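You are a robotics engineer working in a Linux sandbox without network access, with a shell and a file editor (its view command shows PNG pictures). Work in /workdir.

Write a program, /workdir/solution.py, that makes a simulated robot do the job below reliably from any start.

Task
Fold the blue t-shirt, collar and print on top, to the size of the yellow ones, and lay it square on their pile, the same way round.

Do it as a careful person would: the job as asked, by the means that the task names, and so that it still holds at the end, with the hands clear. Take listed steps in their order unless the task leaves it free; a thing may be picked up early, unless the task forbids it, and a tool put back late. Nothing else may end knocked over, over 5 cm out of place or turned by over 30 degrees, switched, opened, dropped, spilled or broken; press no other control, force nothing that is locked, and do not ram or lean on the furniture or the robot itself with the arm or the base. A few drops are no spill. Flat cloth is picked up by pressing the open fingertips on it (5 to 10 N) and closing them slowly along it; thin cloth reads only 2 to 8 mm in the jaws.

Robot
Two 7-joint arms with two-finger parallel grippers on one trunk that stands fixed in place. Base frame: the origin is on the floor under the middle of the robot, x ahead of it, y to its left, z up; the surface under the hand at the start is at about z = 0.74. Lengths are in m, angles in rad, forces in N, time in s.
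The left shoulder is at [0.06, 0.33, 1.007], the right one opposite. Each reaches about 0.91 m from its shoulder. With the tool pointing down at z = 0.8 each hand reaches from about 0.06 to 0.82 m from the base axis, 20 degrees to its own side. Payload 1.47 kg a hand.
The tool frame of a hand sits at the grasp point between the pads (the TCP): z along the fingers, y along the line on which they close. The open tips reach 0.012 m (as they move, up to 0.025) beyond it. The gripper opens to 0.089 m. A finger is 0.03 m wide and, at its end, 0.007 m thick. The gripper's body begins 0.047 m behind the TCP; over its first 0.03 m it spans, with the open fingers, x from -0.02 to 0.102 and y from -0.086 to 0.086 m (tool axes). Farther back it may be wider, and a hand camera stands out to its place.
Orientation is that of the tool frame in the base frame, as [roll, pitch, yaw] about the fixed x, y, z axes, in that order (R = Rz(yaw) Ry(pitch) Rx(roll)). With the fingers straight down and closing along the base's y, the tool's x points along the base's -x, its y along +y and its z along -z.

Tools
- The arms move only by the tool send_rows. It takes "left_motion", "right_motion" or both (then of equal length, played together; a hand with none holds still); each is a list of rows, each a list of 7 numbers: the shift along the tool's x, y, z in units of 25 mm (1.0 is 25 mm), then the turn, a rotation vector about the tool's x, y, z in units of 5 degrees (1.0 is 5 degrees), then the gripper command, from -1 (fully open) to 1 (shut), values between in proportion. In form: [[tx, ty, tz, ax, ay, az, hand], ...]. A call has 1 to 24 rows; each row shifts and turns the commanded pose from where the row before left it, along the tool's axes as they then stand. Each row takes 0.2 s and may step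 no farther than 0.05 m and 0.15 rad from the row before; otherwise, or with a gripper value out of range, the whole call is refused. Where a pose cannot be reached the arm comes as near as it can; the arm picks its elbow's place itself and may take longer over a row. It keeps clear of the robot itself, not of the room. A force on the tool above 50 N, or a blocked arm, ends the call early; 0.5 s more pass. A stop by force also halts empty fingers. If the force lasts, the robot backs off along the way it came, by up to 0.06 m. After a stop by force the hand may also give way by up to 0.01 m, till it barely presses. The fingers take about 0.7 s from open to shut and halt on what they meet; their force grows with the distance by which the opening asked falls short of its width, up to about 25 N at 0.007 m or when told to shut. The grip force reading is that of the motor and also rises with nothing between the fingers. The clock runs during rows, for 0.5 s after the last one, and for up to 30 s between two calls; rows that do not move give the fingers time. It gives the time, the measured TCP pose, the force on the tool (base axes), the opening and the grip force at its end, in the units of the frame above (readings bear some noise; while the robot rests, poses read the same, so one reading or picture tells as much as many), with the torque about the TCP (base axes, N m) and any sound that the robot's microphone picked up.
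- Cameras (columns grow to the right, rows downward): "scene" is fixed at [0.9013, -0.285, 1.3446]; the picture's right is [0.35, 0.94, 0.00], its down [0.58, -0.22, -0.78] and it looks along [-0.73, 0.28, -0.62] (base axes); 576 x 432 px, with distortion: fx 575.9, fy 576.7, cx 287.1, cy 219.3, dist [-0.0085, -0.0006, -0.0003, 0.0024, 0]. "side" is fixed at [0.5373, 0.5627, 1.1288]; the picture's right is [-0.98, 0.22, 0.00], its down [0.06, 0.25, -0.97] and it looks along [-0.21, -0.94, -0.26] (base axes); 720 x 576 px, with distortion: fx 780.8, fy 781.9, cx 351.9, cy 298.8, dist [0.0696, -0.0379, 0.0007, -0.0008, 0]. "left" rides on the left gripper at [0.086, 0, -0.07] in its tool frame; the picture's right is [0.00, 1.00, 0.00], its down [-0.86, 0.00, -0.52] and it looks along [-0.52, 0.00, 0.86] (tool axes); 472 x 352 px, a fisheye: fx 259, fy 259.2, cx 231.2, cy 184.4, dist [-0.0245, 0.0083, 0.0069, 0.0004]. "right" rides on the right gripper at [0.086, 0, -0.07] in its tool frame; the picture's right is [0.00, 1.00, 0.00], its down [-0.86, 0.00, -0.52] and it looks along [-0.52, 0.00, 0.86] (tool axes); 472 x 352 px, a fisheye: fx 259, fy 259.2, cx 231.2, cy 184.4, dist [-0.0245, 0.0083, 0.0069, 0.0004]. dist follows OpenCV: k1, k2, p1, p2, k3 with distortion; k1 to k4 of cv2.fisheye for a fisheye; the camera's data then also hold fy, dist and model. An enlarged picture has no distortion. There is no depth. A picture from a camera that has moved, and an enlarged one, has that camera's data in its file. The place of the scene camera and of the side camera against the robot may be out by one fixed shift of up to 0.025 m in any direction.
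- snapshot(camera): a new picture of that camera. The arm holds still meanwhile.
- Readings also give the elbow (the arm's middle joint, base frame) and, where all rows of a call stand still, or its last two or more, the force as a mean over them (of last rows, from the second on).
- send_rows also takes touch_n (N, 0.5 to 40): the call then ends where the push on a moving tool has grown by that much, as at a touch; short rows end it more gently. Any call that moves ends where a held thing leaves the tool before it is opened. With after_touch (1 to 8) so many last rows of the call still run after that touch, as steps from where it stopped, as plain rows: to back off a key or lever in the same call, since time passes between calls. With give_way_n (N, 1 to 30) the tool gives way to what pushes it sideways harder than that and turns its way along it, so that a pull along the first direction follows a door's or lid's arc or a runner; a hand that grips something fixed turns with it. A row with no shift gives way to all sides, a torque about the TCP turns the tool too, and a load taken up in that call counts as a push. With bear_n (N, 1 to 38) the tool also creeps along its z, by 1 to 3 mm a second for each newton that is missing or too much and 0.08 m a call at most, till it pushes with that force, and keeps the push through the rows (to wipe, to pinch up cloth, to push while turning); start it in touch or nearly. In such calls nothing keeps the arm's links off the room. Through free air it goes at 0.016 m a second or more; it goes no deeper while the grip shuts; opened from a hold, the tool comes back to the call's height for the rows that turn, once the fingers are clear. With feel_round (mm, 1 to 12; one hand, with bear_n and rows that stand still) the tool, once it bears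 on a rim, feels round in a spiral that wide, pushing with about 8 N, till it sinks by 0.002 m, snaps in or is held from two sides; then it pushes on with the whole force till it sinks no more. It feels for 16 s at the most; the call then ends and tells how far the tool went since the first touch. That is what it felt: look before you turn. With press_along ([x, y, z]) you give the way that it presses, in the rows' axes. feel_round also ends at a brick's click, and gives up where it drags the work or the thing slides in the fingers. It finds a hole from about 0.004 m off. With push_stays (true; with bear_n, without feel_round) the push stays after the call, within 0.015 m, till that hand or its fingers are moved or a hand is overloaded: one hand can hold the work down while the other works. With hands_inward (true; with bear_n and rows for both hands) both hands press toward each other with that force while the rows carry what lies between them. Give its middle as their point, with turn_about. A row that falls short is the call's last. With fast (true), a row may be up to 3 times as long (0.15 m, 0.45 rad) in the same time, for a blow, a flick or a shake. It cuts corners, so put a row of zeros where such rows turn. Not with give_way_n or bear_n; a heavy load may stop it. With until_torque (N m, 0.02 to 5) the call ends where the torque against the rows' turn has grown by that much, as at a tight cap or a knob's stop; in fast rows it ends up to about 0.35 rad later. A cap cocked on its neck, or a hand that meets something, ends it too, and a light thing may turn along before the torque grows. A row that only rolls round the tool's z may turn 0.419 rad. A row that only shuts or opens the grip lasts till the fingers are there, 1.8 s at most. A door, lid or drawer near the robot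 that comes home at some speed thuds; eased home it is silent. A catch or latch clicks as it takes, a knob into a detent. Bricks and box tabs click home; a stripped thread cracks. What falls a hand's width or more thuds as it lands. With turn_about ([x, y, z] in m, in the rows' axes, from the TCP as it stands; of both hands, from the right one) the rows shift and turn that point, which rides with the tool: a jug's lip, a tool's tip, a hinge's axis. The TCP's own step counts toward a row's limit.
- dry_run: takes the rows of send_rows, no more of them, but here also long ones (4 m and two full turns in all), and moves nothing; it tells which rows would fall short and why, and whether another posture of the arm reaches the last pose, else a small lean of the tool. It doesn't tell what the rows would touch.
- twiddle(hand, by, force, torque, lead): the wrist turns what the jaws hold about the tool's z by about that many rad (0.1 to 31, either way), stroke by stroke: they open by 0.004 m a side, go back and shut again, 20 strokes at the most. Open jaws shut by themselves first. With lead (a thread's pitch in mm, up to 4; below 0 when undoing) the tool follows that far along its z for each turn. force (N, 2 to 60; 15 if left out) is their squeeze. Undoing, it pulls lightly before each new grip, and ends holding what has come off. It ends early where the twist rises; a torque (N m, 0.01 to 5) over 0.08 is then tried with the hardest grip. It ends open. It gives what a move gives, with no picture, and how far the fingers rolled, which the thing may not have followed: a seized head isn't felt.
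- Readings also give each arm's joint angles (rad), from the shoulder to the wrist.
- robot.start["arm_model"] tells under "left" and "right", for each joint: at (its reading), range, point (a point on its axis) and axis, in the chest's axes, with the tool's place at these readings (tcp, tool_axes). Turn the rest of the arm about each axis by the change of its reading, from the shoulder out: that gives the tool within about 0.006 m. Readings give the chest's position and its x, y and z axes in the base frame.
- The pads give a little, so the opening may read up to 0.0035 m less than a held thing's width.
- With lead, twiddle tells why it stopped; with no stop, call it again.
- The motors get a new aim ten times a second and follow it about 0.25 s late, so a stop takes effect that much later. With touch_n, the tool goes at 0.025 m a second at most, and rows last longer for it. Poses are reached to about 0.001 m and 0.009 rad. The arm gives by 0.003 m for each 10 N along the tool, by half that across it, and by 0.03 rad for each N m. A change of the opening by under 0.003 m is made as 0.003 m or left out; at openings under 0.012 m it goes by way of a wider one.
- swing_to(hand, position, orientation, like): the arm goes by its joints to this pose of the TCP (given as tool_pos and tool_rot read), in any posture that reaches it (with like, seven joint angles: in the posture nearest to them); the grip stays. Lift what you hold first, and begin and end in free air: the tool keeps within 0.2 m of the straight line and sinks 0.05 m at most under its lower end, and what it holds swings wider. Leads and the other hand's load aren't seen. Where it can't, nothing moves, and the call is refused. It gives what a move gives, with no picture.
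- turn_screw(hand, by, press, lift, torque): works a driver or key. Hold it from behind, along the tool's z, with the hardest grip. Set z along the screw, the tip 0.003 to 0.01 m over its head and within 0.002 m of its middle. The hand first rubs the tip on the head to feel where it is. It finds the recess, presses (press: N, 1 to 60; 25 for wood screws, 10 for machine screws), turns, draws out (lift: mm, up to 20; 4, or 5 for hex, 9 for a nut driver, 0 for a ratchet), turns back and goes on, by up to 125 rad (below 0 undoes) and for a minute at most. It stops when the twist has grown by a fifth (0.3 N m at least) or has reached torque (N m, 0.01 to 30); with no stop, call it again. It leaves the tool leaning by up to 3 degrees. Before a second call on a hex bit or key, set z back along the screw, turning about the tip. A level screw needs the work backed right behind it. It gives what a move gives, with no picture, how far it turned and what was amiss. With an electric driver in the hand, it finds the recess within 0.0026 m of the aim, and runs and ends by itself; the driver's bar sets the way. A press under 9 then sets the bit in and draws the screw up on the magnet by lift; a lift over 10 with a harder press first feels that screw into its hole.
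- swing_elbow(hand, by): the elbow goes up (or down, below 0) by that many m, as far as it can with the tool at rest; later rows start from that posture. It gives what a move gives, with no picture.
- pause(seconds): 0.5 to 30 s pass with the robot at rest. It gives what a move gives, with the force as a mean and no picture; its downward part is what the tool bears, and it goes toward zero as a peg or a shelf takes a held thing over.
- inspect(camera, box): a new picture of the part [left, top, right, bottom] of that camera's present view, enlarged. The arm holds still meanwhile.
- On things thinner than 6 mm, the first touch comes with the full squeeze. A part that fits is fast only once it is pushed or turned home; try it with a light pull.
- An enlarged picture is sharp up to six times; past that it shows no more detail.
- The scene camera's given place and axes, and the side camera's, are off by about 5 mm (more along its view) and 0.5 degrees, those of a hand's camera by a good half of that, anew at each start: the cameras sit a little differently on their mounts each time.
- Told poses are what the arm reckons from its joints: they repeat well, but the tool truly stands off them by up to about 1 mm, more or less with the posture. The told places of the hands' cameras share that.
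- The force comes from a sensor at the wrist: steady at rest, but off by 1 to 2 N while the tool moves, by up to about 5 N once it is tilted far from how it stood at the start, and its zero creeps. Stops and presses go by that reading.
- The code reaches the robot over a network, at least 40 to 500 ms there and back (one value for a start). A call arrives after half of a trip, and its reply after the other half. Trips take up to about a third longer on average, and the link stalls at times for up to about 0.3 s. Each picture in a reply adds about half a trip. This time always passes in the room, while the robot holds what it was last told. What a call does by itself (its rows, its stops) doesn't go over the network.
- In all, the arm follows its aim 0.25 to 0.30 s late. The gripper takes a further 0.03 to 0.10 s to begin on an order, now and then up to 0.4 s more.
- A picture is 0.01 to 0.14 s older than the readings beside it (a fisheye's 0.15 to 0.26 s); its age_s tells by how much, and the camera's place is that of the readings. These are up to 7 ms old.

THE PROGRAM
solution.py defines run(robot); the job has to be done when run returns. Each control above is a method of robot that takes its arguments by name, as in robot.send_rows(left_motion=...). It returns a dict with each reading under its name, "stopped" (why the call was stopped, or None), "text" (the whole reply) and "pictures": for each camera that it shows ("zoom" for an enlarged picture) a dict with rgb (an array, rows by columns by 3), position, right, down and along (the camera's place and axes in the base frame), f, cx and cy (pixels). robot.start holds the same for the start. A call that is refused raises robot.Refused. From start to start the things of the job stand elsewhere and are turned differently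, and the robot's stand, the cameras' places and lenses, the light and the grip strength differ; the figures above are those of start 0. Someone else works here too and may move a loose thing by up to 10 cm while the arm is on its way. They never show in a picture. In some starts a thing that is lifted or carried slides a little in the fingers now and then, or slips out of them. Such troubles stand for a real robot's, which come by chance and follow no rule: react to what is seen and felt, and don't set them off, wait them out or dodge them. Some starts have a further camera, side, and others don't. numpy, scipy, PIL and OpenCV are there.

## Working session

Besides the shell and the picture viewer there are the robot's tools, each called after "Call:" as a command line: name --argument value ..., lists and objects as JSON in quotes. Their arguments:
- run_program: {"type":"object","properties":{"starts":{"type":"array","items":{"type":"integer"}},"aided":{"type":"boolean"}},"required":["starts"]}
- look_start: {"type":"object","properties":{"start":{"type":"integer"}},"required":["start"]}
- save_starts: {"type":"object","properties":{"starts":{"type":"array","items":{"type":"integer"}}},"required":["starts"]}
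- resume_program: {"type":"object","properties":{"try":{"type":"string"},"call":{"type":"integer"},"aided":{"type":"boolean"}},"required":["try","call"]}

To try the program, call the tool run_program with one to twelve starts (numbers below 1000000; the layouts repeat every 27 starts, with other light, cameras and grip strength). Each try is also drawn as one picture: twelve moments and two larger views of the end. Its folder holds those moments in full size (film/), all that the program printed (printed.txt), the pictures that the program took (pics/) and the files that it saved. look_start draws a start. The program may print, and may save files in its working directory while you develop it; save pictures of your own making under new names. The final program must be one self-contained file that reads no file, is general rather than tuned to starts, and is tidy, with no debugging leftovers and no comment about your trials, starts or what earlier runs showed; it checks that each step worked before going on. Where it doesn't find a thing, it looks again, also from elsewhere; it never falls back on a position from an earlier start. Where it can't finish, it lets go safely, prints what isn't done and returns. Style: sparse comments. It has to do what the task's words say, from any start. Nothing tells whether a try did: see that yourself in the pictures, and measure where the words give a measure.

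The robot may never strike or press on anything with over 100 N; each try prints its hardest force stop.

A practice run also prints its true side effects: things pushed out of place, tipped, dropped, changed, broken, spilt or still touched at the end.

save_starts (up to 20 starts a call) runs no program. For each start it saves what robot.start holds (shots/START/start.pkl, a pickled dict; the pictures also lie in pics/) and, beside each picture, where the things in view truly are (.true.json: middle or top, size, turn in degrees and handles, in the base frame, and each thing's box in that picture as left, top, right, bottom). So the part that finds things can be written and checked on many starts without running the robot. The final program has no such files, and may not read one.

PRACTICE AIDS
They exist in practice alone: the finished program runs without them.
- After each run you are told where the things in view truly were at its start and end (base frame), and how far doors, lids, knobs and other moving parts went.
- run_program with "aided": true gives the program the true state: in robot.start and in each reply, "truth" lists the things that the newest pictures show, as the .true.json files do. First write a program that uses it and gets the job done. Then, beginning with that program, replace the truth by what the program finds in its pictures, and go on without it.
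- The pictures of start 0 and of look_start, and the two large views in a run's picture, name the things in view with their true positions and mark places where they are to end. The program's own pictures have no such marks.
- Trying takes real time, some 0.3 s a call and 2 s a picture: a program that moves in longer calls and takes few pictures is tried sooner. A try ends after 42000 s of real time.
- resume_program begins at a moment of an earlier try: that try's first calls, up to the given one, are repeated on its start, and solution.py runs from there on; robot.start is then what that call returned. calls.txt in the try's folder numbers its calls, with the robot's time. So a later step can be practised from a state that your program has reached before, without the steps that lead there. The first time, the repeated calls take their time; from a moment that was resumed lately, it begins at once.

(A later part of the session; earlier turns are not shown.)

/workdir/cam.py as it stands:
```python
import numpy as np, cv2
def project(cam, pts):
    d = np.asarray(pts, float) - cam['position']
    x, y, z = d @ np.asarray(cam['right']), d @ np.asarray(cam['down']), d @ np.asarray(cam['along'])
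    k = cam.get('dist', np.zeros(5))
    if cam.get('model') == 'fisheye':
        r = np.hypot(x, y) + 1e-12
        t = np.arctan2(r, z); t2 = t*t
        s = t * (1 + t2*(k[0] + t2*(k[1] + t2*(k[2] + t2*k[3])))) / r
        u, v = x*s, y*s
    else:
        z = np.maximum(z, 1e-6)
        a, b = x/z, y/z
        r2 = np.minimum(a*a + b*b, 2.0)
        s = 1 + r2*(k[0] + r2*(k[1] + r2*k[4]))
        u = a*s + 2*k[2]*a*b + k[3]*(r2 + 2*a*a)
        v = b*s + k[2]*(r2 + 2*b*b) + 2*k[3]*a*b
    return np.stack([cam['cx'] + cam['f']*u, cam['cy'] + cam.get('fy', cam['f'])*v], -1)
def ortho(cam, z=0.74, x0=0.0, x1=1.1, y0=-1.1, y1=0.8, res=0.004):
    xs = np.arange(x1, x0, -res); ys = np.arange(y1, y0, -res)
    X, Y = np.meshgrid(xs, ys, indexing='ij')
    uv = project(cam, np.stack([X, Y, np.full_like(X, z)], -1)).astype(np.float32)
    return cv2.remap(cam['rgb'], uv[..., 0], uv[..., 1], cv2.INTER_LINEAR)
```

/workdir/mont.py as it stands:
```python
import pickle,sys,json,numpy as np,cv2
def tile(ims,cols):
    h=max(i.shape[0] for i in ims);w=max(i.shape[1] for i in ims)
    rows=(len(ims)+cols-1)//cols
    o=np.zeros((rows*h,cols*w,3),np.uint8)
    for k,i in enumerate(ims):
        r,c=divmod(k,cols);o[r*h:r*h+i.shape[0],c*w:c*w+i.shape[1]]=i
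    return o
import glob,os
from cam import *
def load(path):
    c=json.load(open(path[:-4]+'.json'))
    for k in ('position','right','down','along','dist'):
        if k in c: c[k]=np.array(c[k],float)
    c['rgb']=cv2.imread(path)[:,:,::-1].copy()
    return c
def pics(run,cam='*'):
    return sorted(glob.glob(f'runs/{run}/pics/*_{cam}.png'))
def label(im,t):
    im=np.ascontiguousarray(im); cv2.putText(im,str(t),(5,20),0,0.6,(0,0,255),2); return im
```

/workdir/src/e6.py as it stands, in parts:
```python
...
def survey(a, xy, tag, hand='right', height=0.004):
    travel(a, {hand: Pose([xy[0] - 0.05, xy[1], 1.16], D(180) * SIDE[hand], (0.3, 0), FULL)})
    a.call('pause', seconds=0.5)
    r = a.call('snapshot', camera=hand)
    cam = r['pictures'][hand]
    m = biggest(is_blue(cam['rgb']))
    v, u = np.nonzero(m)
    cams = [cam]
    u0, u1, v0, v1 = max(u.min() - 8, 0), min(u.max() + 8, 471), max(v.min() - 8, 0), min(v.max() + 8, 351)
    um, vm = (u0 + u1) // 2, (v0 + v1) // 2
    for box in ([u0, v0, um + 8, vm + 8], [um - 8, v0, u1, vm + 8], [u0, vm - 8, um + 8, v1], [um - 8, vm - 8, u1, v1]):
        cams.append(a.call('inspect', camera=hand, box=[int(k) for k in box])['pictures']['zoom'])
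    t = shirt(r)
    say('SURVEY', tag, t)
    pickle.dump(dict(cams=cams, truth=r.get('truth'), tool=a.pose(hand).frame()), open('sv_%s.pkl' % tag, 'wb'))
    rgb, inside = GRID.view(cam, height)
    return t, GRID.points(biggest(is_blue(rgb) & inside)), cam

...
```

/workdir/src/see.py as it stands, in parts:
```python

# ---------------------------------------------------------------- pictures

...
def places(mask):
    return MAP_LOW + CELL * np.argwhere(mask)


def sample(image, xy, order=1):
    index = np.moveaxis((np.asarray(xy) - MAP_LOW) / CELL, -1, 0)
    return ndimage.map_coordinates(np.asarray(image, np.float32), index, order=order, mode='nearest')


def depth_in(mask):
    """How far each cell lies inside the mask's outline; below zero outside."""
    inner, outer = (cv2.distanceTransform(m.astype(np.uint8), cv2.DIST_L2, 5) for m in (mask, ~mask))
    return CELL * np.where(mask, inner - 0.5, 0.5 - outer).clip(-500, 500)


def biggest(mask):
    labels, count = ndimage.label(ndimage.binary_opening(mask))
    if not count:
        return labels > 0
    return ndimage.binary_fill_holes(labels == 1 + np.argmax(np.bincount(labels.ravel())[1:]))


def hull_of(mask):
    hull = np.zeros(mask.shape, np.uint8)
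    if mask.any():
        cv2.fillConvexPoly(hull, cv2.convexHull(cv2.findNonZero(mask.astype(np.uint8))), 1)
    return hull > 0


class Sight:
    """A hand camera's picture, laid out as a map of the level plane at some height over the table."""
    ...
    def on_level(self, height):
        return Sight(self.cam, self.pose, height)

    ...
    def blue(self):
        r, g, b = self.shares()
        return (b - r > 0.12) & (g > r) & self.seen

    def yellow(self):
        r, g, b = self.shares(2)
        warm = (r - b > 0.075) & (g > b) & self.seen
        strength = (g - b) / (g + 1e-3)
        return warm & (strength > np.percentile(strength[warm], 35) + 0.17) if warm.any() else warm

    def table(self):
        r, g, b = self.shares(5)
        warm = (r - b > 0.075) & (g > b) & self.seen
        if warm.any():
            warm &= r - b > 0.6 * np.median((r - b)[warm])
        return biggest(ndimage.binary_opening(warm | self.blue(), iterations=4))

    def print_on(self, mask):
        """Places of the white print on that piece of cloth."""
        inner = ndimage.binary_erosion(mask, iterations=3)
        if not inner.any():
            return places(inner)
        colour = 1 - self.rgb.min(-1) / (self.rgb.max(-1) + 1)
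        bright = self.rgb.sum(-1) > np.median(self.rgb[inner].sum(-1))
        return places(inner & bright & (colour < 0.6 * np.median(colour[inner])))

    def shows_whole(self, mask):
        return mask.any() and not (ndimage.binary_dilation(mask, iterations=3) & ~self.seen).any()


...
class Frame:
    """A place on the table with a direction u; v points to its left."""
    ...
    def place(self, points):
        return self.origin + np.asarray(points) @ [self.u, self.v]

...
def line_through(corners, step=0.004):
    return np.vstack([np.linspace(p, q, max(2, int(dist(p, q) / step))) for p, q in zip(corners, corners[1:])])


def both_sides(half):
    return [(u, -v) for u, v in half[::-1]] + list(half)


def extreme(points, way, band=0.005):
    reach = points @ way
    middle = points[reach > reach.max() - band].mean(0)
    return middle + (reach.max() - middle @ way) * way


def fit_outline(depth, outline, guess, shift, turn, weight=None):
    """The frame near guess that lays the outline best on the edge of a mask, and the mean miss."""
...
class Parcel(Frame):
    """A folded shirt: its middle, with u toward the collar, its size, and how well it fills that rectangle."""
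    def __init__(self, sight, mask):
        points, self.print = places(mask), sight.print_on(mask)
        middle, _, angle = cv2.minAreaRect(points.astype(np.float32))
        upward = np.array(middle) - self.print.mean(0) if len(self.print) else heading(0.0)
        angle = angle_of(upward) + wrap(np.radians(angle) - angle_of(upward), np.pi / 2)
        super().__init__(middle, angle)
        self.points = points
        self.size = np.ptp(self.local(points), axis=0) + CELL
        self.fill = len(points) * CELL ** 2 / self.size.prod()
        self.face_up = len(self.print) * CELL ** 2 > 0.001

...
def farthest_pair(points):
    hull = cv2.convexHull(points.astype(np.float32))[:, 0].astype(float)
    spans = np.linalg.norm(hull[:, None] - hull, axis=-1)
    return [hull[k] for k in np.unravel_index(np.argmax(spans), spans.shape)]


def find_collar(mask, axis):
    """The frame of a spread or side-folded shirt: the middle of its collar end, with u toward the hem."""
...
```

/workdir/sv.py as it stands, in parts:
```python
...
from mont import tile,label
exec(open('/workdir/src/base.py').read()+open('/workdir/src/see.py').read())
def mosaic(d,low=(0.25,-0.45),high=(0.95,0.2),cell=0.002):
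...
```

```bash
cd /workdir; cat > src/base.py <<'E'
"""Folds the blue t-shirt and lays it on the pile of yellow ones."""
import cv2
import numpy as np
from scipy import ndimage
from scipy.spatial.transform import Rotation

HANDS = ('left', 'right')
OTHER = {'left': 'right', 'right': 'left'}
SIDE = {'left': 1, 'right': -1}
SHOULDER = {h: np.array([0.06, 0.33 * SIDE[h], 1.007]) for h in HANDS}
HOME = {h: np.array([0.3, 0.47 * SIDE[h], 1.15]) for h in HANDS}
TIP = 0.025          # shut fingertips beyond the TCP
FULL = 0.089         # widest opening
WRIST_REACH = 0.625  # shoulder to wrist, with a margin
TABLE_Z = 0.74
CELL = 0.002
MAP_LOW, MAP_SHAPE = np.array([0.1, -0.9]), (480, 900)

# The flat shirt, measured from the middle of its collar end: toward the hem, and to one side.
LENGTH, HEM = 0.435, 0.316
COLLAR = [(0.008, 0.0), (0.005, 0.025), (0.0, 0.048), (0.010, 0.062), (0.019, 0.078)]
FLANK = [(0.04, 0.127), (0.12, 0.24), (0.19, 0.2), (0.18, 0.16), (LENGTH, HEM / 2)]


class Trouble(Exception):
    """A step did not work."""


def unit(v):
    v = np.asarray(v, float)
    return v / (np.linalg.norm(v) + 1e-12)


def heading(angle):
    return np.array([np.cos(angle), np.sin(angle)])


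def angle_of(v):
    return float(np.arctan2(v[1], v[0]))


def perp(v):
    return np.array([-v[1], v[0]])


def wrap(angle, period=2 * np.pi):
    return (angle + period / 2) % period - period / 2


def at(xy, height):
    return np.array([xy[0], xy[1], TABLE_Z + height])


def dist(p, q):
    return float(np.linalg.norm(np.asarray(p) - np.asarray(q)))


# ---------------------------------------------------------------- arms

def tool_axes(yaw, lean):
    """Fingers down and turned by yaw, then tipped so that they point toward the level vector lean (rad)."""
    tipped = Rotation.from_rotvec([lean[1], -lean[0], 0.0]) * Rotation.from_rotvec([0.0, 0.0, yaw])
    return tipped.as_matrix() @ np.diag([-1.0, 1.0, -1.0])


def azimuth(hand, p):
    return angle_of(np.asarray(p)[:2] - SHOULDER[hand][:2])


def arm_length(hand, xy):
    return np.linalg.norm(np.asarray(xy) - SHOULDER[hand][:2], axis=-1)


def wrist_span(hand, tip, lean):
    tilt = np.linalg.norm(lean)
    z = np.array([*(unit(lean) * np.sin(tilt)), -np.cos(tilt)])
    back = tip - 0.272 * z - SHOULDER[hand]
    along = back @ z
    return float(np.hypot(along, np.linalg.norm(back - along * z) - 0.076))


def lean_to_reach(hand, tip, lean=(0.0, 0.0), way=None):
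    """That lean, with the least added along way (away from the shoulder by default) that brings tip within reach."""
    out = heading(azimuth(hand, tip))
    way = out if way is None else way * np.sign(way @ out)
    best = None
    for more in np.arange(0.0, 1.3, 0.025):
        tried = np.asarray(lean, float) + more * way
        span = wrist_span(hand, tip, tried)
        if best is not None and span > best[0]:
            break
        best = span, tried
        if span <= WRIST_REACH:
            break
    return best[1]


def yaw_range(hand, p):
    return sorted(azimuth(hand, p) + SIDE[hand] * np.array([0.3, 5.85]))


class Pose:
    """Where the fingertips are, how the hand is turned and how wide it is open; None keeps or derives a value."""

    def __init__(self, tip=None, yaw=None, lean=None, width=None):
        self.tip, self.yaw, self.lean, self.width = tip, yaw, lean, width

    def after(self, hand, before):
        tip = before.tip if self.tip is None else np.asarray(self.tip, float)
        yaw = np.clip(before.yaw if self.yaw is None else self.yaw, *yaw_range(hand, tip))
        lean = self.lean
        if lean is None:
            lean = before.lean if self.tip is None else (0.0, 0.0)
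        return Pose(tip, yaw, lean_to_reach(hand, tip, lean), before.width if self.width is None else self.width)

    def toward(self, other, t):
        return Pose(*(a + t * (b - a) for a, b in zip(vars(self).values(), vars(other).values())))

    def apart(self, other):
        return dist(self.tip, other.tip) + 0.05 * (abs(self.yaw - other.yaw) + dist(self.lean, other.lean))

    def frame(self):
        axes = tool_axes(self.yaw, self.lean)
        return self.tip - TIP * axes[:, 2], axes


def row_between(a, b):
    (p, r), (q, s) = a.frame(), b.frame()
    turn = Rotation.from_matrix(r.T @ s).as_rotvec()
    grip = np.clip(1 - 2 * b.width / FULL, -1, 1)
    return [float(v) for v in (*(r.T @ (q - p) / 0.025), *(turn / np.radians(5)), grip)]


def body_of(hand, pose):
    """Balls (centres, radii) that cover the hand and its arm."""
    _, axes = pose.frame()
    y = pose.width / 2
    pairs = [(y, -0.012, 0.014), (y + 0.008, -0.04, 0.022), (y + 0.018, -0.075, 0.026),
             (0.02, -0.115, 0.042), (0.05, -0.19, 0.02)]
    balls = np.array([(0, s * b[0], *b[1:]) for b in pairs for s in (-1, 1)]
                     + [(0.086, 0, -0.098, 0.028), (0.05, 0, -0.125, 0.02), (-0.04, 0, -0.14, 0.028),
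                        (0, 0, -0.165, 0.055), (0, 0, -0.22, 0.06), (0, 0, -0.272, 0.06)])
    centres = pose.tip + balls[:, :3] @ axes.T
    shoulder, z = SHOULDER[hand], axes[:, 2]
    back = shoulder - centres[-1]
    wrist = centres[-1] + 0.076 * unit(back - (back @ z) * z)
    span, way = min(dist(wrist, shoulder), 0.648), unit(wrist - shoulder)
    along = (span ** 2 + 0.298 ** 2 - 0.351 ** 2) / (2 * span)
    elbow = shoulder + along * way + np.sqrt(max(0.298 ** 2 - along ** 2, 0)) * unit([0, 0, 1] - way[2] * way)
    return np.vstack([centres, np.linspace(wrist, elbow, 5)]), np.r_[balls[:, 3], np.linspace(0.065, 0.11, 5)]


def gap_between(poses):
    (a, ra), (b, rb) = (body_of(h, poses[h]) for h in HANDS)
    return float((np.linalg.norm(a[:, None] - b, axis=-1) - ra[:, None] - rb).min())


def plan(now, ways, step=0.048, turn=0.14):
    """The poses of both hands, row by row, through their equally long ways, and the row that ends each leg."""
    path, ends = [now], []
    for goals in zip(*ways.values()):
        last = path[-1]
        goals = {h: g.after(h, last[h]) for h, g in zip(ways, goals)}
        count = 1
        for h, g in goals.items():
            tipping, turning = dist(g.lean, last[h].lean), abs(g.yaw - last[h].yaw)
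            count = max(count, (dist(g.tip, last[h].tip) + TIP * tipping) / step,
                        (np.hypot(turning, tipping) + 0.3 * min(turning, tipping)) / turn)
        count = int(np.ceil(count))
        path += [{h: p.toward(goals.get(h, p), k / count) for h, p in last.items()} for k in range(1, count + 1)]
        ends.append(len(path) - 1)
    return path, ends


def keeps_clear(path, margin=0.0):
    return min(map(gap_between, path[1:])) > min(margin, gap_between(path[0]) - 0.003)


def in_reach(path):
    return all(wrist_span(h, p.tip, p.lean) < WRIST_REACH + 0.008 for poses in path for h, p in poses.items())


class Arms:
    def __init__(self, robot):
        self.robot = robot
        self.last = robot.start
        self.asked = {h: self.opening(h) if self.opening(h) > 0.025 else 0.0 for h in HANDS}

    def call(self, name, **args):
        try:
            reply = getattr(self.robot, name)(**args)
        except self.robot.Refused as refusal:
            raise Trouble(f'{name} was refused: {refusal}')
        if 'left_tool_pos' in reply:
            self.last = reply
        return reply

    def opening(self, hand):
        return self.last[hand + '_width']

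    def holds(self, hand):
        return self.asked[hand] < 0.001 and self.opening(hand) > 0.0012

    def pose(self, hand):
        axes = Rotation.from_euler('xyz', self.last[hand + '_tool_rot']).as_matrix()
        z = axes[:, 2]
        tip = np.array(self.last[hand + '_tool_pos']) + TIP * z
        lean = unit(z[:2]) * np.arccos(np.clip(-z[2], -1, 1))
        rest = Rotation.from_rotvec([-lean[1], lean[0], 0.0]).as_matrix() @ axes
        near = azimuth(hand, tip) + SIDE[hand] * (np.pi + self.last[hand + '_joint angles'][6])
        return Pose(tip, near + wrap(angle_of(-rest[:, 0]) - near), lean, self.asked[hand])

    def poses(self):
        return {h: self.pose(h) for h in HANDS}

    def send(self, rows, **options):
        reply = self.call('send_rows', **{h + '_motion': r for h, r in rows.items()}, **options)
        for h, r in rows.items():
            self.asked[h] = (1 - r[-1][6]) * FULL / 2
        return reply.get('stopped')

    def jaws(self, hands, widths, **options):
        return self.send({h: [[0.0] * 6 + [float(1 - 2 * w / FULL)] for w in widths] for h in hands}, **options)

    def move(self, ways, step=0.048, turn=0.14, **options):
        """ways: for each hand an equally long list of poses. Where a row falls short, it goes on from there."""
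        for _ in range(4):
            path, ends = plan(self.poses(), ways, step, turn)
            if not keeps_clear(path):
                raise Trouble('the arms would meet')
            for first in range(0, len(path) - 1, 24):
                part = path[first:first + 25]
                stopped = self.send({h: [row_between(a[h], b[h]) for a, b in zip(part, part[1:])] for h in ways}, **options)
                if stopped and 'touch_n' in options and 'left the tool' not in stopped:
                    return
                if stopped:
                    raise Trouble(stopped)
                now = self.poses()
                misses = [max(now[h].apart(poses[h]) for h in ways) for poses in part]
                if misses[-1] > 0.02:
                    break
            else:
                return
            passed = min(np.searchsorted(ends, first + np.argmin(misses) + 1, 'right'), len(ends) - 1)
            ways = {h: [path[k][h] for k in ends[passed:]] for h in ways}
        raise Trouble('a hand did not get to its place')

    def straighten(self, hand):
        """Swings an elbow that has drifted sideways back over the arm, where the joints have most room."""
        pose = self.pose(hand)
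        out = azimuth(hand, pose.tip)
        like = [-SIDE[hand] * out, 0.0, 0.0, 1.7, 0.0, 1.6, SIDE[hand] * (pose.yaw - out) - np.pi]
        if abs(self.last[hand + '_joint angles'][0] - like[0]) > 0.5:
            self.call('swing_to', hand=hand, position=self.last[hand + '_tool_pos'],
                      orientation=self.last[hand + '_tool_rot'], like=[float(q) for q in like])
E
cat > src/act.py <<'E'


# ---------------------------------------------------------------- handling cloth

def yaw_for(hand, xy, closing, camera_side):
    """The yaw that closes the jaws along that direction, with the camera as near to that side as the wrist allows."""
    low, high = yaw_range(hand, xy)
    yaws = [angle_of(closing) + (k + 0.5) * np.pi for k in range(-4, 4)]
    return max((y for y in yaws if low + 0.15 < y < high - 0.15), key=lambda y: -heading(y) @ camera_side)


def nearer_hand(*points):
    return min(HANDS, key=lambda h: arm_length(h, points).max())


def travel(arms, goals):
    """Brings the empty hands to poses in free air, and a hand without a goal out of the way."""
    now, ends = arms.poses(), {}
    for h in HANDS:
        aside = SIDE[h] * goals[OTHER[h]].tip[1] + 0.55 if OTHER[h] in goals else 0.0
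        ends[h] = goals.get(h, Pose([HOME[h][0], SIDE[h] * np.clip(aside, 0.47, 0.72), HOME[h][2]]))
    close = dist(now['left'].tip, now['right'].tip) < 0.35
    up = {h: Pose([p.tip[0], p.tip[1] + 0.06 * SIDE[h] * close, max(p.tip[2], TABLE_Z + 0.16)]) for h, p in now.items()}
    ways = {h: [up[h], ends[h]] for h in HANDS}
    if not keeps_clear(plan(now, ways)[0], 0.03):
        ways = {h: [up[h], Pose(HOME[h] + [0, 0.15 * SIDE[h], 0]), Pose(None, ends[h].yaw), ends[h]] for h in HANDS}
    arms.move(ways)


def lowest(pose):
    """How far the lowest corner of the fingers lies under the point between their tips."""
    axes = tool_axes(pose.yaw, pose.lean)
    return abs(axes[2, 0]) * 0.015 + abs(axes[2, 1]) * (pose.width / 2 + 0.006)


def level_grip(hand, grip):
    """The grip with the lean that it needs for reach, if possible such that both fingertips still touch."""
    sideways = heading(grip.yaw)
    way = sideways if abs(sideways @ heading(azimuth(hand, grip.tip))) > 0.8 else None
    lean = lean_to_reach(hand, at(grip.tip, 0.02), (0, 0) if grip.lean is None else grip.lean, way)
    return Pose(at(grip.tip, 0.02), grip.yaw, lean, grip.width)


def stretch(arms, force):
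    """Draws the hands apart until the cloth is taut; gives their distance with it just so."""
    tips = {h: arms.pose(h).tip for h in HANDS}
    middle, line = (tips['left'] + tips['right']) / 2, unit(tips['left'] - tips['right'])
    span = min(0.58, dist(*tips.values()) + 0.23)
    arms.move({h: [Pose(middle + SIDE[h] * line * span / 2)] for h in HANDS}, step=0.005, touch_n=force)
    return dist(arms.pose('left').tip, arms.pose('right').tip) - 0.006


def release(arms, hands, width=0.035, sweep=(0.0, 0.0)):
    """Opens the jaws, brushes on along sweep so that the pinched end falls flat, and rises."""
    sweep, ways = np.array([*sweep, 0.0]), {}
    steps = ((0, 0.002, 0.6 * width), (0, 0.004, width), (0.5, 0.005, width), (1, 0.008, width), (1.5, 0.12, width))
    for h in hands:
        p = arms.pose(h)
        ways[h] = [Pose(p.tip + k * sweep + [0, 0, z], None, p.lean, w) for k, z, w in steps]
    arms.move(ways)


def arc(start, end, rise, last, count=6):
    """Points (level place, height) of a half ellipse that turns a flap over."""
    turns = np.arange(1, count + 1) / count * np.pi
    return [(start + (end - start) * (1 - np.cos(t)) / 2, 0.004 + rise * np.sin(t) + last * t / np.pi) for t in turns]


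def level_pair(frame, stations, yaws=None):
    """Ways for both hands through stations (along the frame, height, distance between the hands)."""
    return {h: [Pose(at(frame.place([u, SIDE[h] * span / 2]), z), yaws and yaws[h]) for u, z, span in stations] for h in HANDS}


def carried(grips, start, stations):
    """Ways that keep the grips fixed in a frame that goes from start through stations (place, height, angle)."""
    ways = {h: [] for h in grips}
    for xy, z, angle in stations:
        frame, turn = Frame(xy, angle), angle - start.angle
        for h, g in grips.items():
            lean = Frame((0, 0), turn).place(g.lean)
            ways[h].append(Pose(at(frame.place(start.local(g.tip)), z), g.yaw + turn, lean))
    return ways
E
cat > src/job.py <<'E'


# ---------------------------------------------------------------- the job

class Job:
    def __init__(self, robot):
        self.arms = Arms(robot)
        self.table = np.zeros(MAP_SHAPE, bool)
        self.pile = self.pile_height = None
        self.where = {}

    # -- looking

    def picture(self, hand, height):
        cam = self.arms.call('snapshot', camera=hand)['pictures'][hand]
        return Sight(cam, self.arms.pose(hand), height)

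    def look(self, xy, height=0.004, hand=None, lean=0.3):
        hand = hand or ('left' if xy[1] > 0 else 'right')
        tip = [np.clip(xy[0], 0.35, 0.75) - 0.05, np.clip(xy[1], -0.65, 0.65), 1.16]
        travel(self.arms, {hand: Pose(tip, np.pi * SIDE[hand], (lean, 0), FULL)})
        for h in HANDS:
            self.arms.straighten(h)
        self.arms.call('pause', seconds=0.5)
        return self.picture(hand, height)

    def find(self, colour, height=0.004, hand=None):
        """A sight from right above the blue shirt or the yellow pile, and its mask."""
        spots = [self.where.get(colour), (0.55, 0.0), (0.55, -0.45), (0.55, 0.45), (0.35, 0.0), (0.75, 0.0)]
        for spot in spots:
            for _ in range(3 * (spot is not None)):
                sight = self.look(spot, height, hand)
                mask = biggest(getattr(sight, colour)() & self.table)
                if mask.sum() * CELL ** 2 < 0.01:
                    break
                points = places(mask)
                self.where[colour] = middle = (points.min(0) + points.max(0)) / 2
                if sight.shows_whole(mask) and dist(middle, spot) < 0.06:
                    return sight, mask
                spot = middle
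        raise Trouble(f'the {colour} cloth was not found')

    def survey(self):
        wood = np.zeros(MAP_SHAPE, bool)
        for y in (-0.3, 0.3):
            sight = self.look((0.5, y), 0.0, lean=0.42)
            wood |= sight.table()
            for colour in ('blue', 'yellow'):
                mask = biggest(getattr(sight, colour)() & hull_of(wood))
                if mask.sum() * CELL ** 2 > 0.01:
                    self.where[colour] = places(mask).mean(0)
        self.table = np.maximum.accumulate(hull_of(wood))
        self.measure_pile()

    def measure_pile(self):
        sight, mask = self.find('yellow', self.pile_height or 0.03)
        if self.pile_height is None:
            hand = 'left' if self.where['yellow'][1] > 0 else 'right'
            second = self.look(self.where['yellow'] - [0, 0.16 * SIDE[hand]], sight.height, hand)
            self.pile_height = height_of_print([(sight, mask), (second, biggest(second.yellow() & self.table))])
        sight = sight.on_level(self.pile_height - 0.01)
        self.pile = Parcel(sight, biggest(sight.yellow() & self.table))
        if not self.pile.face_up:
            raise Trouble('the print on the pile was not found')

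    def room_for(self, outline, holds):
        """The frame in which that outline lies on the table and clear of the pile, with the holds in reach."""
        free = np.minimum(depth_in(self.table) - 0.025, -depth_in(polygon(self.pile.corners())))
        outline = line_through(outline + outline[:1], 0.03)
        origins = np.stack(np.meshgrid(np.arange(0.55, 0.9, 0.01), np.arange(-0.5, 0.5, 0.01)), -1).reshape(-1, 2)
        best = np.inf, None
        for angle in np.radians(np.arange(-30, 31, 5)):
            turned = Frame((0, 0), angle)
            clear = sample(free, origins[:, None] + turned.place(outline)).min(1)
            cost = ((0.045 - clear).clip(0) / 0.012) ** 2 + (angle / 0.25) ** 2 + (origins[:, 1] / 0.5) ** 2
            for hand, point, slack in holds:
                cost += ((arm_length(hand, origins + turned.place(point)) - 0.76).clip(0) / slack) ** 2
            if cost.min() < best[0]:
                best = cost.min(), Frame(origins[np.argmin(cost)], angle)
        return best[1]

    # -- gripping

    def pinch(self, grips, sight, mask, floor=0.0):
        """Presses the open fingertips on the cloth and closes them; lets go again unless every hand has cloth."""
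        arms, poses = self.arms, {h: level_grip(h, g) for h, g in grips.items()}
        apart = 0.1 * (len(grips) - 1)
        above = {h: Pose(at(p.tip[:2] + [0, apart * SIDE[h]], floor + 0.18), p.yaw, p.lean, p.width) for h, p in poses.items()}
        travel(arms, above)
        arms.move({h: [Pose(at(p.tip, floor + 0.08), None, p.lean)] * 2 for h, p in poses.items()})
        if any(has_moved(mask, self.picture(h, sight.height), p.tip[:2]) for h, p in poses.items()):
            return False
        arms.move({h: [Pose(at(p.tip, floor + lowest(p) + z), None, p.lean) for z in (0.015, 0.005)] for h, p in poses.items()})
        width = max(p.width for p in poses.values())
        arms.jaws(grips, [width] * 4 + [width / 2, 0.0], bear_n=7)
        if all(map(arms.holds, grips)):
            return True
        release(arms, grips, width)
        return False

    def let_go(self):
        """Lowers whatever the hands hold onto the table and opens them."""
        arms = self.arms
        holding = [h for h in HANDS if arms.holds(h)]
        try:
            if holding:
                arms.move({h: [Pose(at(np.maximum(arms.pose(h).tip[:2], [0.6, -1]), 0.07))] for h in holding}, touch_n=10)
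        finally:
            arms.jaws(HANDS, [0.045] * 3)

    # -- the steps

    def lay_by_ends(self):
        """Takes the two ends that lie farthest apart, draws them taut and lays the shirt out."""
        arms = self.arms
        room = self.room_for(both_sides([(0.03, 0.23), (-0.08, 0.22), (-0.27, 0.17)]), [(h, (0, 0.21 * SIDE[h]), 0.03) for h in HANDS])
        for attempt in range(4):
            sight, mask = self.find('blue')
            ends = sorted(farthest_pair(places(mask)), key=lambda p: -p[1])
            line = unit(ends[0] - ends[1])
            inset = V['s1'] + 0.004 * attempt
            grips = {h: Pose(p - SIDE[h] * inset * line, yaw_for(h, p, perp(line), SIDE[h] * line), (0, 0), 0.04) for h, p in zip(HANDS, ends)}
            while gap_between({h: level_grip(h, g) for h, g in grips.items()}) < 0.012 and np.linalg.norm(grips['left'].lean) < 0.4:
                for h, g in grips.items():
                    g.lean = g.lean - 0.05 * SIDE[h] * line
            if self.pinch(grips, sight, mask):
                break
        else:
            raise Trouble('the ends of the shirt could not be pinched')
        turn = room.angle + np.pi / 2 - angle_of(line)
        ways = level_pair(room, [(-0.15, 0.26, 0.3), (-0.23, 0.38, 0.36)], {h: g.yaw + turn for h, g in grips.items()})
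        arms.move({h: [Pose(at(g.tip, 0.08), None, g.lean)] + ways[h] for h, g in grips.items()})
        span = stretch(arms, 3.5)
        arms.move(level_pair(room, [(-0.35, 0.34, span), (-0.05, 0.04, span), (0, 0.012, span)]), step=0.04)
        release(arms, HANDS, 0.04)
        self.where['blue'] = room.place([-0.12, 0])

    def lay_by_hem(self):
        """Hangs the shirt by its hem corners, lays it face down and turns the corners in; gives its direction."""
        arms = self.arms
        outline = [(u - 0.39, v - 0.015) for u, v in both_sides(COLLAR[2:3] + FLANK)]
        holds = [(h, (0, 0.16 * SIDE[h]), 0.03) for h in HANDS] + [(h, (0, 0.03 * SIDE[h]), 0.07) for h in HANDS]
        room = self.room_for(outline, holds)
        for attempt in range(4):
            sight, mask = self.find('blue')
            hem = find_hem(mask)
            if hem is None:
                raise Trouble('the hem does not lie free')
            points = places(mask)
            points = points[hem.local(points)[:, 0] < 0.1]
            grips = {}
            for h in HANDS:
                out = unit(SIDE[h] * hem.v - hem.u)
                grips[h] = Pose(extreme(points, out) - (0.008 + 0.004 * attempt) * out, hem.angle + SIDE[h] * np.pi / 4, None, 0.034)
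            if self.pinch(grips, sight, mask):
                break
        else:
            raise Trouble('the hem could not be pinched')

        def yaws(degrees):
            return {h: room.angle + SIDE[h] * np.radians(degrees) for h in HANDS}

        ways = level_pair(room, [(-0.22, 0.36, 0.28), (-0.22, 0.48, 0.28)], yaws(90))
        arms.move({h: [Pose(at(g.tip + 0.04 * hem.u, 0.12))] + ways[h] for h, g in grips.items()})
        span = stretch(arms, 2.5)
        if V['shake']:
            ways = level_pair(room, [(-0.22 + k * 0.045, 0.48, span) for k in (1, -1, 1, -1, 0, 0, 0)])
            path = plan(arms.poses(), ways, 0.14, 0.4)[0]
            arms.send({h: [row_between(a[h], b[h]) for a, b in zip(path, path[1:])] for h in HANDS}, fast=True)
        arms.move(level_pair(room, [(-0.445, 0.46, span)]), step=0.025)
        ways = level_pair(room, [(-0.05, 0.04, span)], yaws(120)), level_pair(room, [(0, 0.015, span)], yaws(135))
        arms.move({h: ways[0][h] + ways[1][h] for h in HANDS}, step=0.04)
        for h in ('right', 'left'):
            s = SIDE[h]
            start, end = arms.pose(h).tip[:2], room.place([0, s * (self.pile.size[1] - span / 2 + V['hem'])])
            way = [Pose(at(xy, z + 0.006), yaws(150 + 15 * k)[h]) for k, (xy, z) in enumerate(arc(start, end, 0.045, 0.008))]
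            if arm_length(h, end) < 0.868:
                arms.move({h: way}, step=0.03)
                release(arms, [h], 0.035, 0.012 * unit(room.u - s * room.v))
            else:
                release(arms, [h], 0.035, 0.012 * unit(room.u + s * room.v))
            if h == 'right':
                arms.move({h: [Pose(at(room.place([-0.25, -0.45]), 0.35))]})
        self.where['blue'] = room.place([-0.18, 0])
        return room.angle

    def fold_sides(self, axis):
        """Turns over whatever lies beyond the two fold lines, until a strip is left."""
        line, misses = self.pile.size[1] / 2 - V['line'], 0
        for _ in range(9):
            sight, mask = self.find('blue')
            shirt, miss = find_collar(mask, axis)
            local = shirt.local(places(mask))
            if len(sight.print_on(mask)) * CELL ** 2 > 0.0004 or miss > 0.004 or abs(local[:, 0].max() - LENGTH) > 0.035:
                raise Trouble('the shirt does not lie flat on its face')
            flap = next_flap(local, line)
            if flap is None:
                return shirt, sight, mask
            (u, v), s = flap, np.sign(flap[1])
            sleeve = u < 0.3
            v -= s * (0.007 + 0.005 * misses)
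            start, end = shirt.place([u, v]), shirt.place([u - 0.035 * sleeve, 2 * s * line - v])
            hand = nearer_hand(start, end)
            if not self.pinch({hand: Pose(start, yaw_for(hand, start, shirt.v, shirt.u), None, 0.032)}, sight, mask):
                misses += 1
                continue
            misses = 0
            self.arms.move({hand: [Pose(at(xy, z)) for xy, z in arc(start, end, 0.39 * dist(start, end), 0.014)]}, step=0.03)
            release(self.arms, [hand], 0.032, -s * shirt.v * 0.02)
        raise Trouble('the sides would not stay folded')

    def fold_in_half(self, axis):
        """Carries the shoulders over to the hem, so that the chest comes on top."""
        for attempt in range(4):
            shirt, sight, mask = self.fold_sides(axis)
            local = shirt.local(places(mask))
            middle = np.percentile(local[local[:, 0] < 0.12, 1], [1, 99]).mean()
            grips = {}
            for h in HANDS:
                v = middle + SIDE[h] * 0.066
                tip = shirt.place([local[np.abs(local[:, 1] - v) < 0.012, 0].min() + 0.016 + 0.005 * attempt, v])
                grips[h] = Pose(tip, shirt.angle + SIDE[h] * np.radians(250), -0.24 * SIDE[h] * shirt.v, 0.045)
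            if self.pinch(grips, sight, mask):
                break
        else:
            raise Trouble('the shoulders could not be pinched')
        start = Frame(np.mean([g.tip for g in grips.values()], 0), shirt.angle)
        run = 2 * (self.pile.size[0] - shirt.local(start.origin)[0]) - 0.031
        back = 0.0
        while back < 0.16 and max(arm_length(h, g.tip + (run - back) * shirt.u) for h, g in grips.items()) > 0.825:
            back += 0.01
        stations = [(start.place([-back, 0]), 0.03)] * (back > 0) + arc(start.place([-back, 0]), start.place([run - back, 0]), 0.4 * run, 0.024, 8)
        self.arms.move(carried(grips, start, [(xy, z, shirt.angle) for xy, z in stations]), step=0.035)
        release(self.arms, HANDS, 0.045, 0.02 * shirt.u)
        self.where['blue'] = shirt.place([0.33 - back, 0])

    def parcel(self, floor):
        sight, mask = self.find('blue', floor + 0.016)
        return Parcel(sight, mask), sight, mask

    def stack(self, floor=0.0):
        """Hangs the folded shirt by its fold and lays it on the pile, collar first."""
        arms, top = self.arms, self.pile_height
        for attempt in range(4):
            parcel, sight, mask = self.parcel(floor)
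            local = parcel.local(parcel.points)

            def edge(v, inset):
                return parcel.place([local[np.abs(local[:, 1] - v) < 0.012, 0].min() + inset + 0.004 * attempt, v])

            pair = {h: Pose(edge(SIDE[h] * 0.066, V['depth']), parcel.angle + SIDE[h] * np.radians(V['yaw']), -0.24 * SIDE[h] * parcel.v, 0.05) for h in HANDS}
            hand = nearer_hand(self.pile.origin)
            single = {hand: Pose(edge(0.0, V['depth1']), yaw_for(hand, parcel.origin, parcel.u, SIDE[hand] * parcel.v), (0, 0), V['width1'])}
            for grips in (pair, single):
                start = Frame(np.mean([g.tip for g in grips.values()], 0), parcel.angle)
                u, v = parcel.local(start.origin)
                hang, angle = parcel.size[0] / 2 - u, parcel.angle + wrap(self.pile.angle - parcel.angle)
                lift = [(start.place([k, 0]), floor + z, start.angle) for k, z in ((0, 0.04), (0.05, 0.15), (0.12, hang + 0.08 - floor))]
                lay = [(self.pile.place([u + V['bias'] + k, v]), top + z, angle) for k, z in
                       ((hang, hang + 0.04), (hang, hang + 0.005), (hang - 0.035, hang - 0.012), (0.03, 0.045), (0, 0.014))]
                now = {**{h: Pose(HOME[h], SIDE[h] * np.pi, np.zeros(2), 0.0) for h in HANDS}, **{h: level_grip(h, g) for h, g in grips.items()}}
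                path = plan(now, carried(grips, start, lift + lay))[0]
                if in_reach(path) and keeps_clear(path, 0.005) and V['hands'] == 2:
                    break
            if self.pinch(grips, sight, mask, floor + 0.003):
                break
        else:
            raise Trouble('the folded shirt could not be pinched')
        arms.move(carried(grips, start, lift + lay[:1]), step=0.03)
        for h in grips:
            self.picture(h, top)
        arms.move(carried(grips, start, lay[1:]), step=0.025)
        release(arms, grips, 0.05, -V['sweep'] * self.pile.u)
        self.where['blue'] = self.pile.origin

    def do(self):
        self.survey()
        self.lay_by_ends()
        self.fold_in_half(self.lay_by_hem())
        self.measure_pile()
        self.stack()
        self.parcel(self.pile_height)
        travel(self.arms, {})
E
cat >> src/see.py <<'E'


def find_hem(mask):
    """The frame in the middle of a hem that lies free with both its corners, with u toward the collar; or None."""
    depth, hull = depth_in(mask), cv2.convexHull(places(mask).astype(np.float32))
    corners = cv2.approxPolyDP(hull, 0.008, True)[:, 0].astype(float)
    outline = line_through(both_sides([(0.0, HEM / 2 - 0.003), (0.12, HEM / 2)]))
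    fits = []
    for p in corners:
        for q in corners:
            guess = Frame((p + q) / 2, angle_of(p - q) - np.pi / 2)
            if abs(dist(p, q) - HEM) < 0.04 and sample(depth, guess.place([[0.05, 0]]))[0] > 0:
                fits.append(fit_outline(depth, outline, guess, 0.015, 0.1))
    frame, miss = min(fits, key=lambda fit: fit[1], default=(None, 1.0))
    return frame if miss < 0.0055 else None


def next_flap(local, line):
    """Where to take hold of the next part of a shirt that lies beyond a fold line; hem corners come first."""
    hem = local[:, 0].max()
    for low, high, limit in ((hem - 0.045, hem - 0.015, 0.04), (0.0, 0.3, 0.04)):
        for side in (-1, 1):
            part = local[(local[:, 0] > low) & (local[:, 0] < high)]
            point = extreme(part, np.array([0.0, side]))
            if side * point[1] > line + limit:
                return point
    return None


def height_of_print(views):
    """How high the print on a pile lies, from two sights of it with their masks."""
    spots, drifts = [], []
    for sight, mask in views:
        spot = sight.print_on(mask)
        if not len(spot):
            raise Trouble('the print on the pile was not found')
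        eye = np.asarray(sight.cam['position'])
        spots.append(sight.main_blot(mask))
        drifts.append((eye[:2] - spots[-1]) / (eye[2] - TABLE_Z - sight.height))
    closing = drifts[1] - drifts[0]
    return views[0][0].height + float((spots[0] - spots[1]) @ closing / (closing @ closing))


def has_moved(mask, sight, xy):
    """Whether the cloth round xy no longer lies as in the mask."""
    spots = xy + np.stack(np.meshgrid(*[np.arange(-0.03, 0.031, 0.003)] * 2), -1).reshape(-1, 2)
    spots = spots[sample(sight.seen, spots, 0) > 0]
    was, now = sample(mask, spots, 0) > 0, sample(sight.blue(), spots, 0) > 0
    return (was & ~now).sum() > 0.7 * was.sum() + 5 or (now & ~was).sum() > 0.8 * (~was).sum() + 5
E
python3 - <<'E'
s=open('/workdir/src/see.py').read()
s=s.replace('''    def print_on(self, mask):
        """Places of the white print on that piece of cloth."""
        inner = ndimage.binary_erosion(mask, iterations=3)
        if not inner.any():
            return places(inner)
        colour = 1 - self.rgb.min(-1) / (self.rgb.max(-1) + 1)
        bright = self.rgb.sum(-1) > np.median(self.rgb[inner].sum(-1))
        return places(inner & bright & (colour < 0.6 * np.median(colour[inner])))
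''','''    def print_on(self, mask):
        """The white print on that piece of cloth."""
        inner = ndimage.binary_erosion(mask, iterations=3)
        if not inner.any():
            return inner
        colour = 1 - self.rgb.min(-1) / (self.rgb.max(-1) + 1)
        bright = self.rgb.sum(-1) > np.median(self.rgb[inner].sum(-1))
        return inner & bright & (colour < 0.6 * np.median(colour[inner]))
''')
s=s.replace("points, self.print = places(mask), sight.print_on(mask)","points, self.print = places(mask), places(sight.print_on(mask))")
s=s.replace('''        spot = sight.print_on(mask)
        if not len(spot):
            raise Trouble('the print on the pile was not found')
        eye = np.asarray(sight.cam['position'])
        spots.append(sight.main_blot(mask))
''','''        blot, eye = biggest(sight.print_on(mask)), np.asarray(sight.cam['position'])
        if not blot.any():
            raise Trouble('the print on the pile was not found')
        spots.append(places(blot).mean(0))
''')
s=s.replace('''def hull_of(mask):''','''def area(mask):
    return mask.sum() * CELL ** 2


def polygon(corners):
    index = np.round((corners - MAP_LOW)[:, ::-1] / CELL).astype(np.int32)
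    return cv2.fillPoly(np.zeros(MAP_SHAPE, np.uint8), [index], 1) > 0


def hull_of(mask):''')
open('/workdir/src/see.py','w').write(s)
s=open('/workdir/src/job.py').read()
s=s.replace("len(sight.print_on(mask)) * CELL ** 2","area(sight.print_on(mask))").replace("mask.sum() * CELL ** 2","area(mask)")
open('/workdir/src/job.py','w').write(s)
E
cat > lib.py <<'E'
import sys,pickle,glob,os,json,re
from mont import tile,label,load
exec(''.join(open(f'/workdir/src/{k}.py').read() for k in ('base','see','act','job')))
class FP:
    def __init__(s,tool,w=FULL): s.t,s.width=tool,w
    def frame(s): return s.t
def toolof(st,h):
    return FP((np.array(st[h+'_tool_pos']),Rotation.from_euler('xyz',st[h+'_tool_rot']).as_matrix()),st[h+'_width'])
def blue_t(tr): return ([t for t in tr or [] if 'blue' in t['name']] or [None])[0]
def ix(p): return np.round((np.asarray(p)[...,:2]-MAP_LOW)/CELL)[...,::-1].astype(np.int32)
def crop(im,c,hx,hy,z=1):
    i=ix(c)[::-1];a,b=int(hx/CELL),int(hy/CELL)
    im=cv2.copyMakeBorder(im,a,a,b,b,cv2.BORDER_CONSTANT)[i[0]:i[0]+2*a,i[1]:i[1]+2*b]
    im=np.ascontiguousarray(im[::-1,::-1,::-1])
    return cv2.resize(im,None,fx=z,fy=z,interpolation=cv2.INTER_CUBIC) if z!=1 else im
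E
cat > /tmp/p.py <<'E'
import sys; sys.path.insert(0,'/workdir')
from lib import *
import time
# heap ends vs truth, hem detection
for f in sorted(glob.glob('runs/00[78]_start*/sv_0heap.pkl'))[:24:2]:
    d=pickle.load(open(f,'rb'));t=blue_t(d['truth'])
    s=Sight(d['cams'][0],FP(d['tool']),0.004);m=biggest(s.blue())
    e=sorted(farthest_pair(places(m)),key=lambda p:-p[1]);F=Frame(e[1],angle_of(e[0]-e[1]))
    oc=np.array(t['own_corners'])[2:,:2];c=np.array(t['centre'][:2])
    print(f[5:16],'%.3f'%dist(*e),np.round(F.local(oc[0])*1000),np.round((F.local(oc[1])-[dist(*e),0])*1000),'hem',find_hem(m))
for f in sorted(glob.glob('runs/00[78]_start*/sv_1lay.pkl')):
    d=pickle.load(open(f,'rb'));t=blue_t(d['truth'])
    s=Sight(d['cams'][0],FP(d['tool']),0.004);m=biggest(s.blue());t0=time.time()
    H=find_hem(m)
    o=line_through(both_sides([(0.0, HEM / 2 - 0.003), (0.12, HEM / 2)]))
    print(f[5:16],H and (np.round(H.local(np.array(t['own_corners'])[:2,:2])*1000).tolist(),'%.0f'%np.degrees(H.angle),'%.4f'%fit_outline(depth_in(m),o,H,.001,.01)[1]),'print %.4f'%area(s.print_on(m)),'%.2fs'%(time.time()-t0))
E
python3 /tmp/p.py
```

```text
007_start1/ 0.246 [18. -7.] [-24.   0.] hem None
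007_start14 0.244 [18. -1.] [-23.  -1.] hem None
007_start21 0.245 [16. -8.] [-25.  -1.] hem None
007_start23 0.243 [16. -4.] [-23.  -4.] hem None
007_start5/ 0.246 [14. -5.] [-27.  -2.] hem None
007_start8/ 0.246 [20. -2.] [-21.   2.] hem None
008_start0/ 0.243 [11. -2.] [-28.   2.] hem None
008_start12 0.246 [20. -4.] [-22.  -2.] hem None
008_start14 0.246 [18. -1.] [-24.   1.] hem None
008_start21 0.245 [16. -8.] [-25.  -1.] hem None
008_start24 0.248 [17. -4.] [-27.  -3.] hem None
008_start6/ 0.247 [14. -5.] [-29.  -2.] hem None
007_start1/ ([[5.0, 155.0], [7.0, -154.0]], '4', '0.0025') print 0.0007 0.27s
007_start12 ([[13.0, -156.0], [26.0, 154.0]], '-184', '0.0033') print 0.0003 0.21s
007_start14 ([[17.0, -150.0], [11.0, 160.0]], '-184', '0.0028') print 0.0004 0.26s
007_start2/ ([[3.0, 152.0], [6.0, -161.0]], '4', '0.0020') print 0.0010 0.20s
007_start21 ([[2.0, 152.0], [13.0, -161.0]], '6', '0.0023') print 0.0004 0.28s
007_start22 ([[2.0, 155.0], [0.0, -157.0]], '3', '0.0023') print 0.0009 0.20s
007_start23 ([[4.0, -158.0], [19.0, 141.0]], '-181', '0.0026') print 0.0004 0.34s
007_start24 ([[17.0, -152.0], [26.0, 150.0]], '-187', '0.0030') print 0.0004 0.27s
007_start5/ ([[3.0, 150.0], [5.0, -159.0]], '5', '0.0021') print 0.0009 0.18s
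007_start6/ ([[4.0, 153.0], [5.0, -162.0]], '5', '0.0028') print 0.0009 0.21s
007_start8/ ([[1.0, 153.0], [-1.0, -156.0]], '6', '0.0023') print 0.0008 0.24s
007_start9/ ([[2.0, 151.0], [9.0, -158.0]], '5', '0.0022') print 0.0010 0.19s
008_start0/ ([[2.0, 148.0], [3.0, -161.0]], '5', '0.0021') print 0.0011 0.22s
008_start1/ ([[1.0, 152.0], [9.0, -157.0]], '3', '0.0024') print 0.0006 0.19s
008_start12 ([[-1.0, 153.0], [3.0, -148.0]], '4', '0.0025') print 0.0005 0.14s
008_start13 ([[2.0, 162.0], [3.0, -152.0]], '6', '0.0024') print 0.0006 0.23s
008_start14 ([[-1.0, 151.0], [2.0, -157.0]], '5', '0.0023') print 0.0011 0.14s
008_start2/ ([[3.0, 153.0], [4.0, -161.0]], '4', '0.0023') print 0.0009 0.23s
008_start21 ([[1.0, 152.0], [11.0, -161.0]], '5', '0.0023') print 0.0004 0.27s
008_start22 ([[1.0, 154.0], [4.0, -157.0]], '4', '0.0024') print 0.0009 0.15s
008_start24 ([[6.0, 154.0], [3.0, -157.0]], '5', '0.0025') print 0.0008 0.22s
008_start5/ ([[3.0, 148.0], [6.0, -157.0]], '5', '0.0023') print 0.0008 0.23s
008_start6/ ([[3.0, 152.0], [7.0, -162.0]], '4', '0.0027') print 0.0008 0.25s
008_start8/ ([[-2.0, 155.0], [4.0, -157.0]], '5', '0.0025') print 0.0009 0.25s
```

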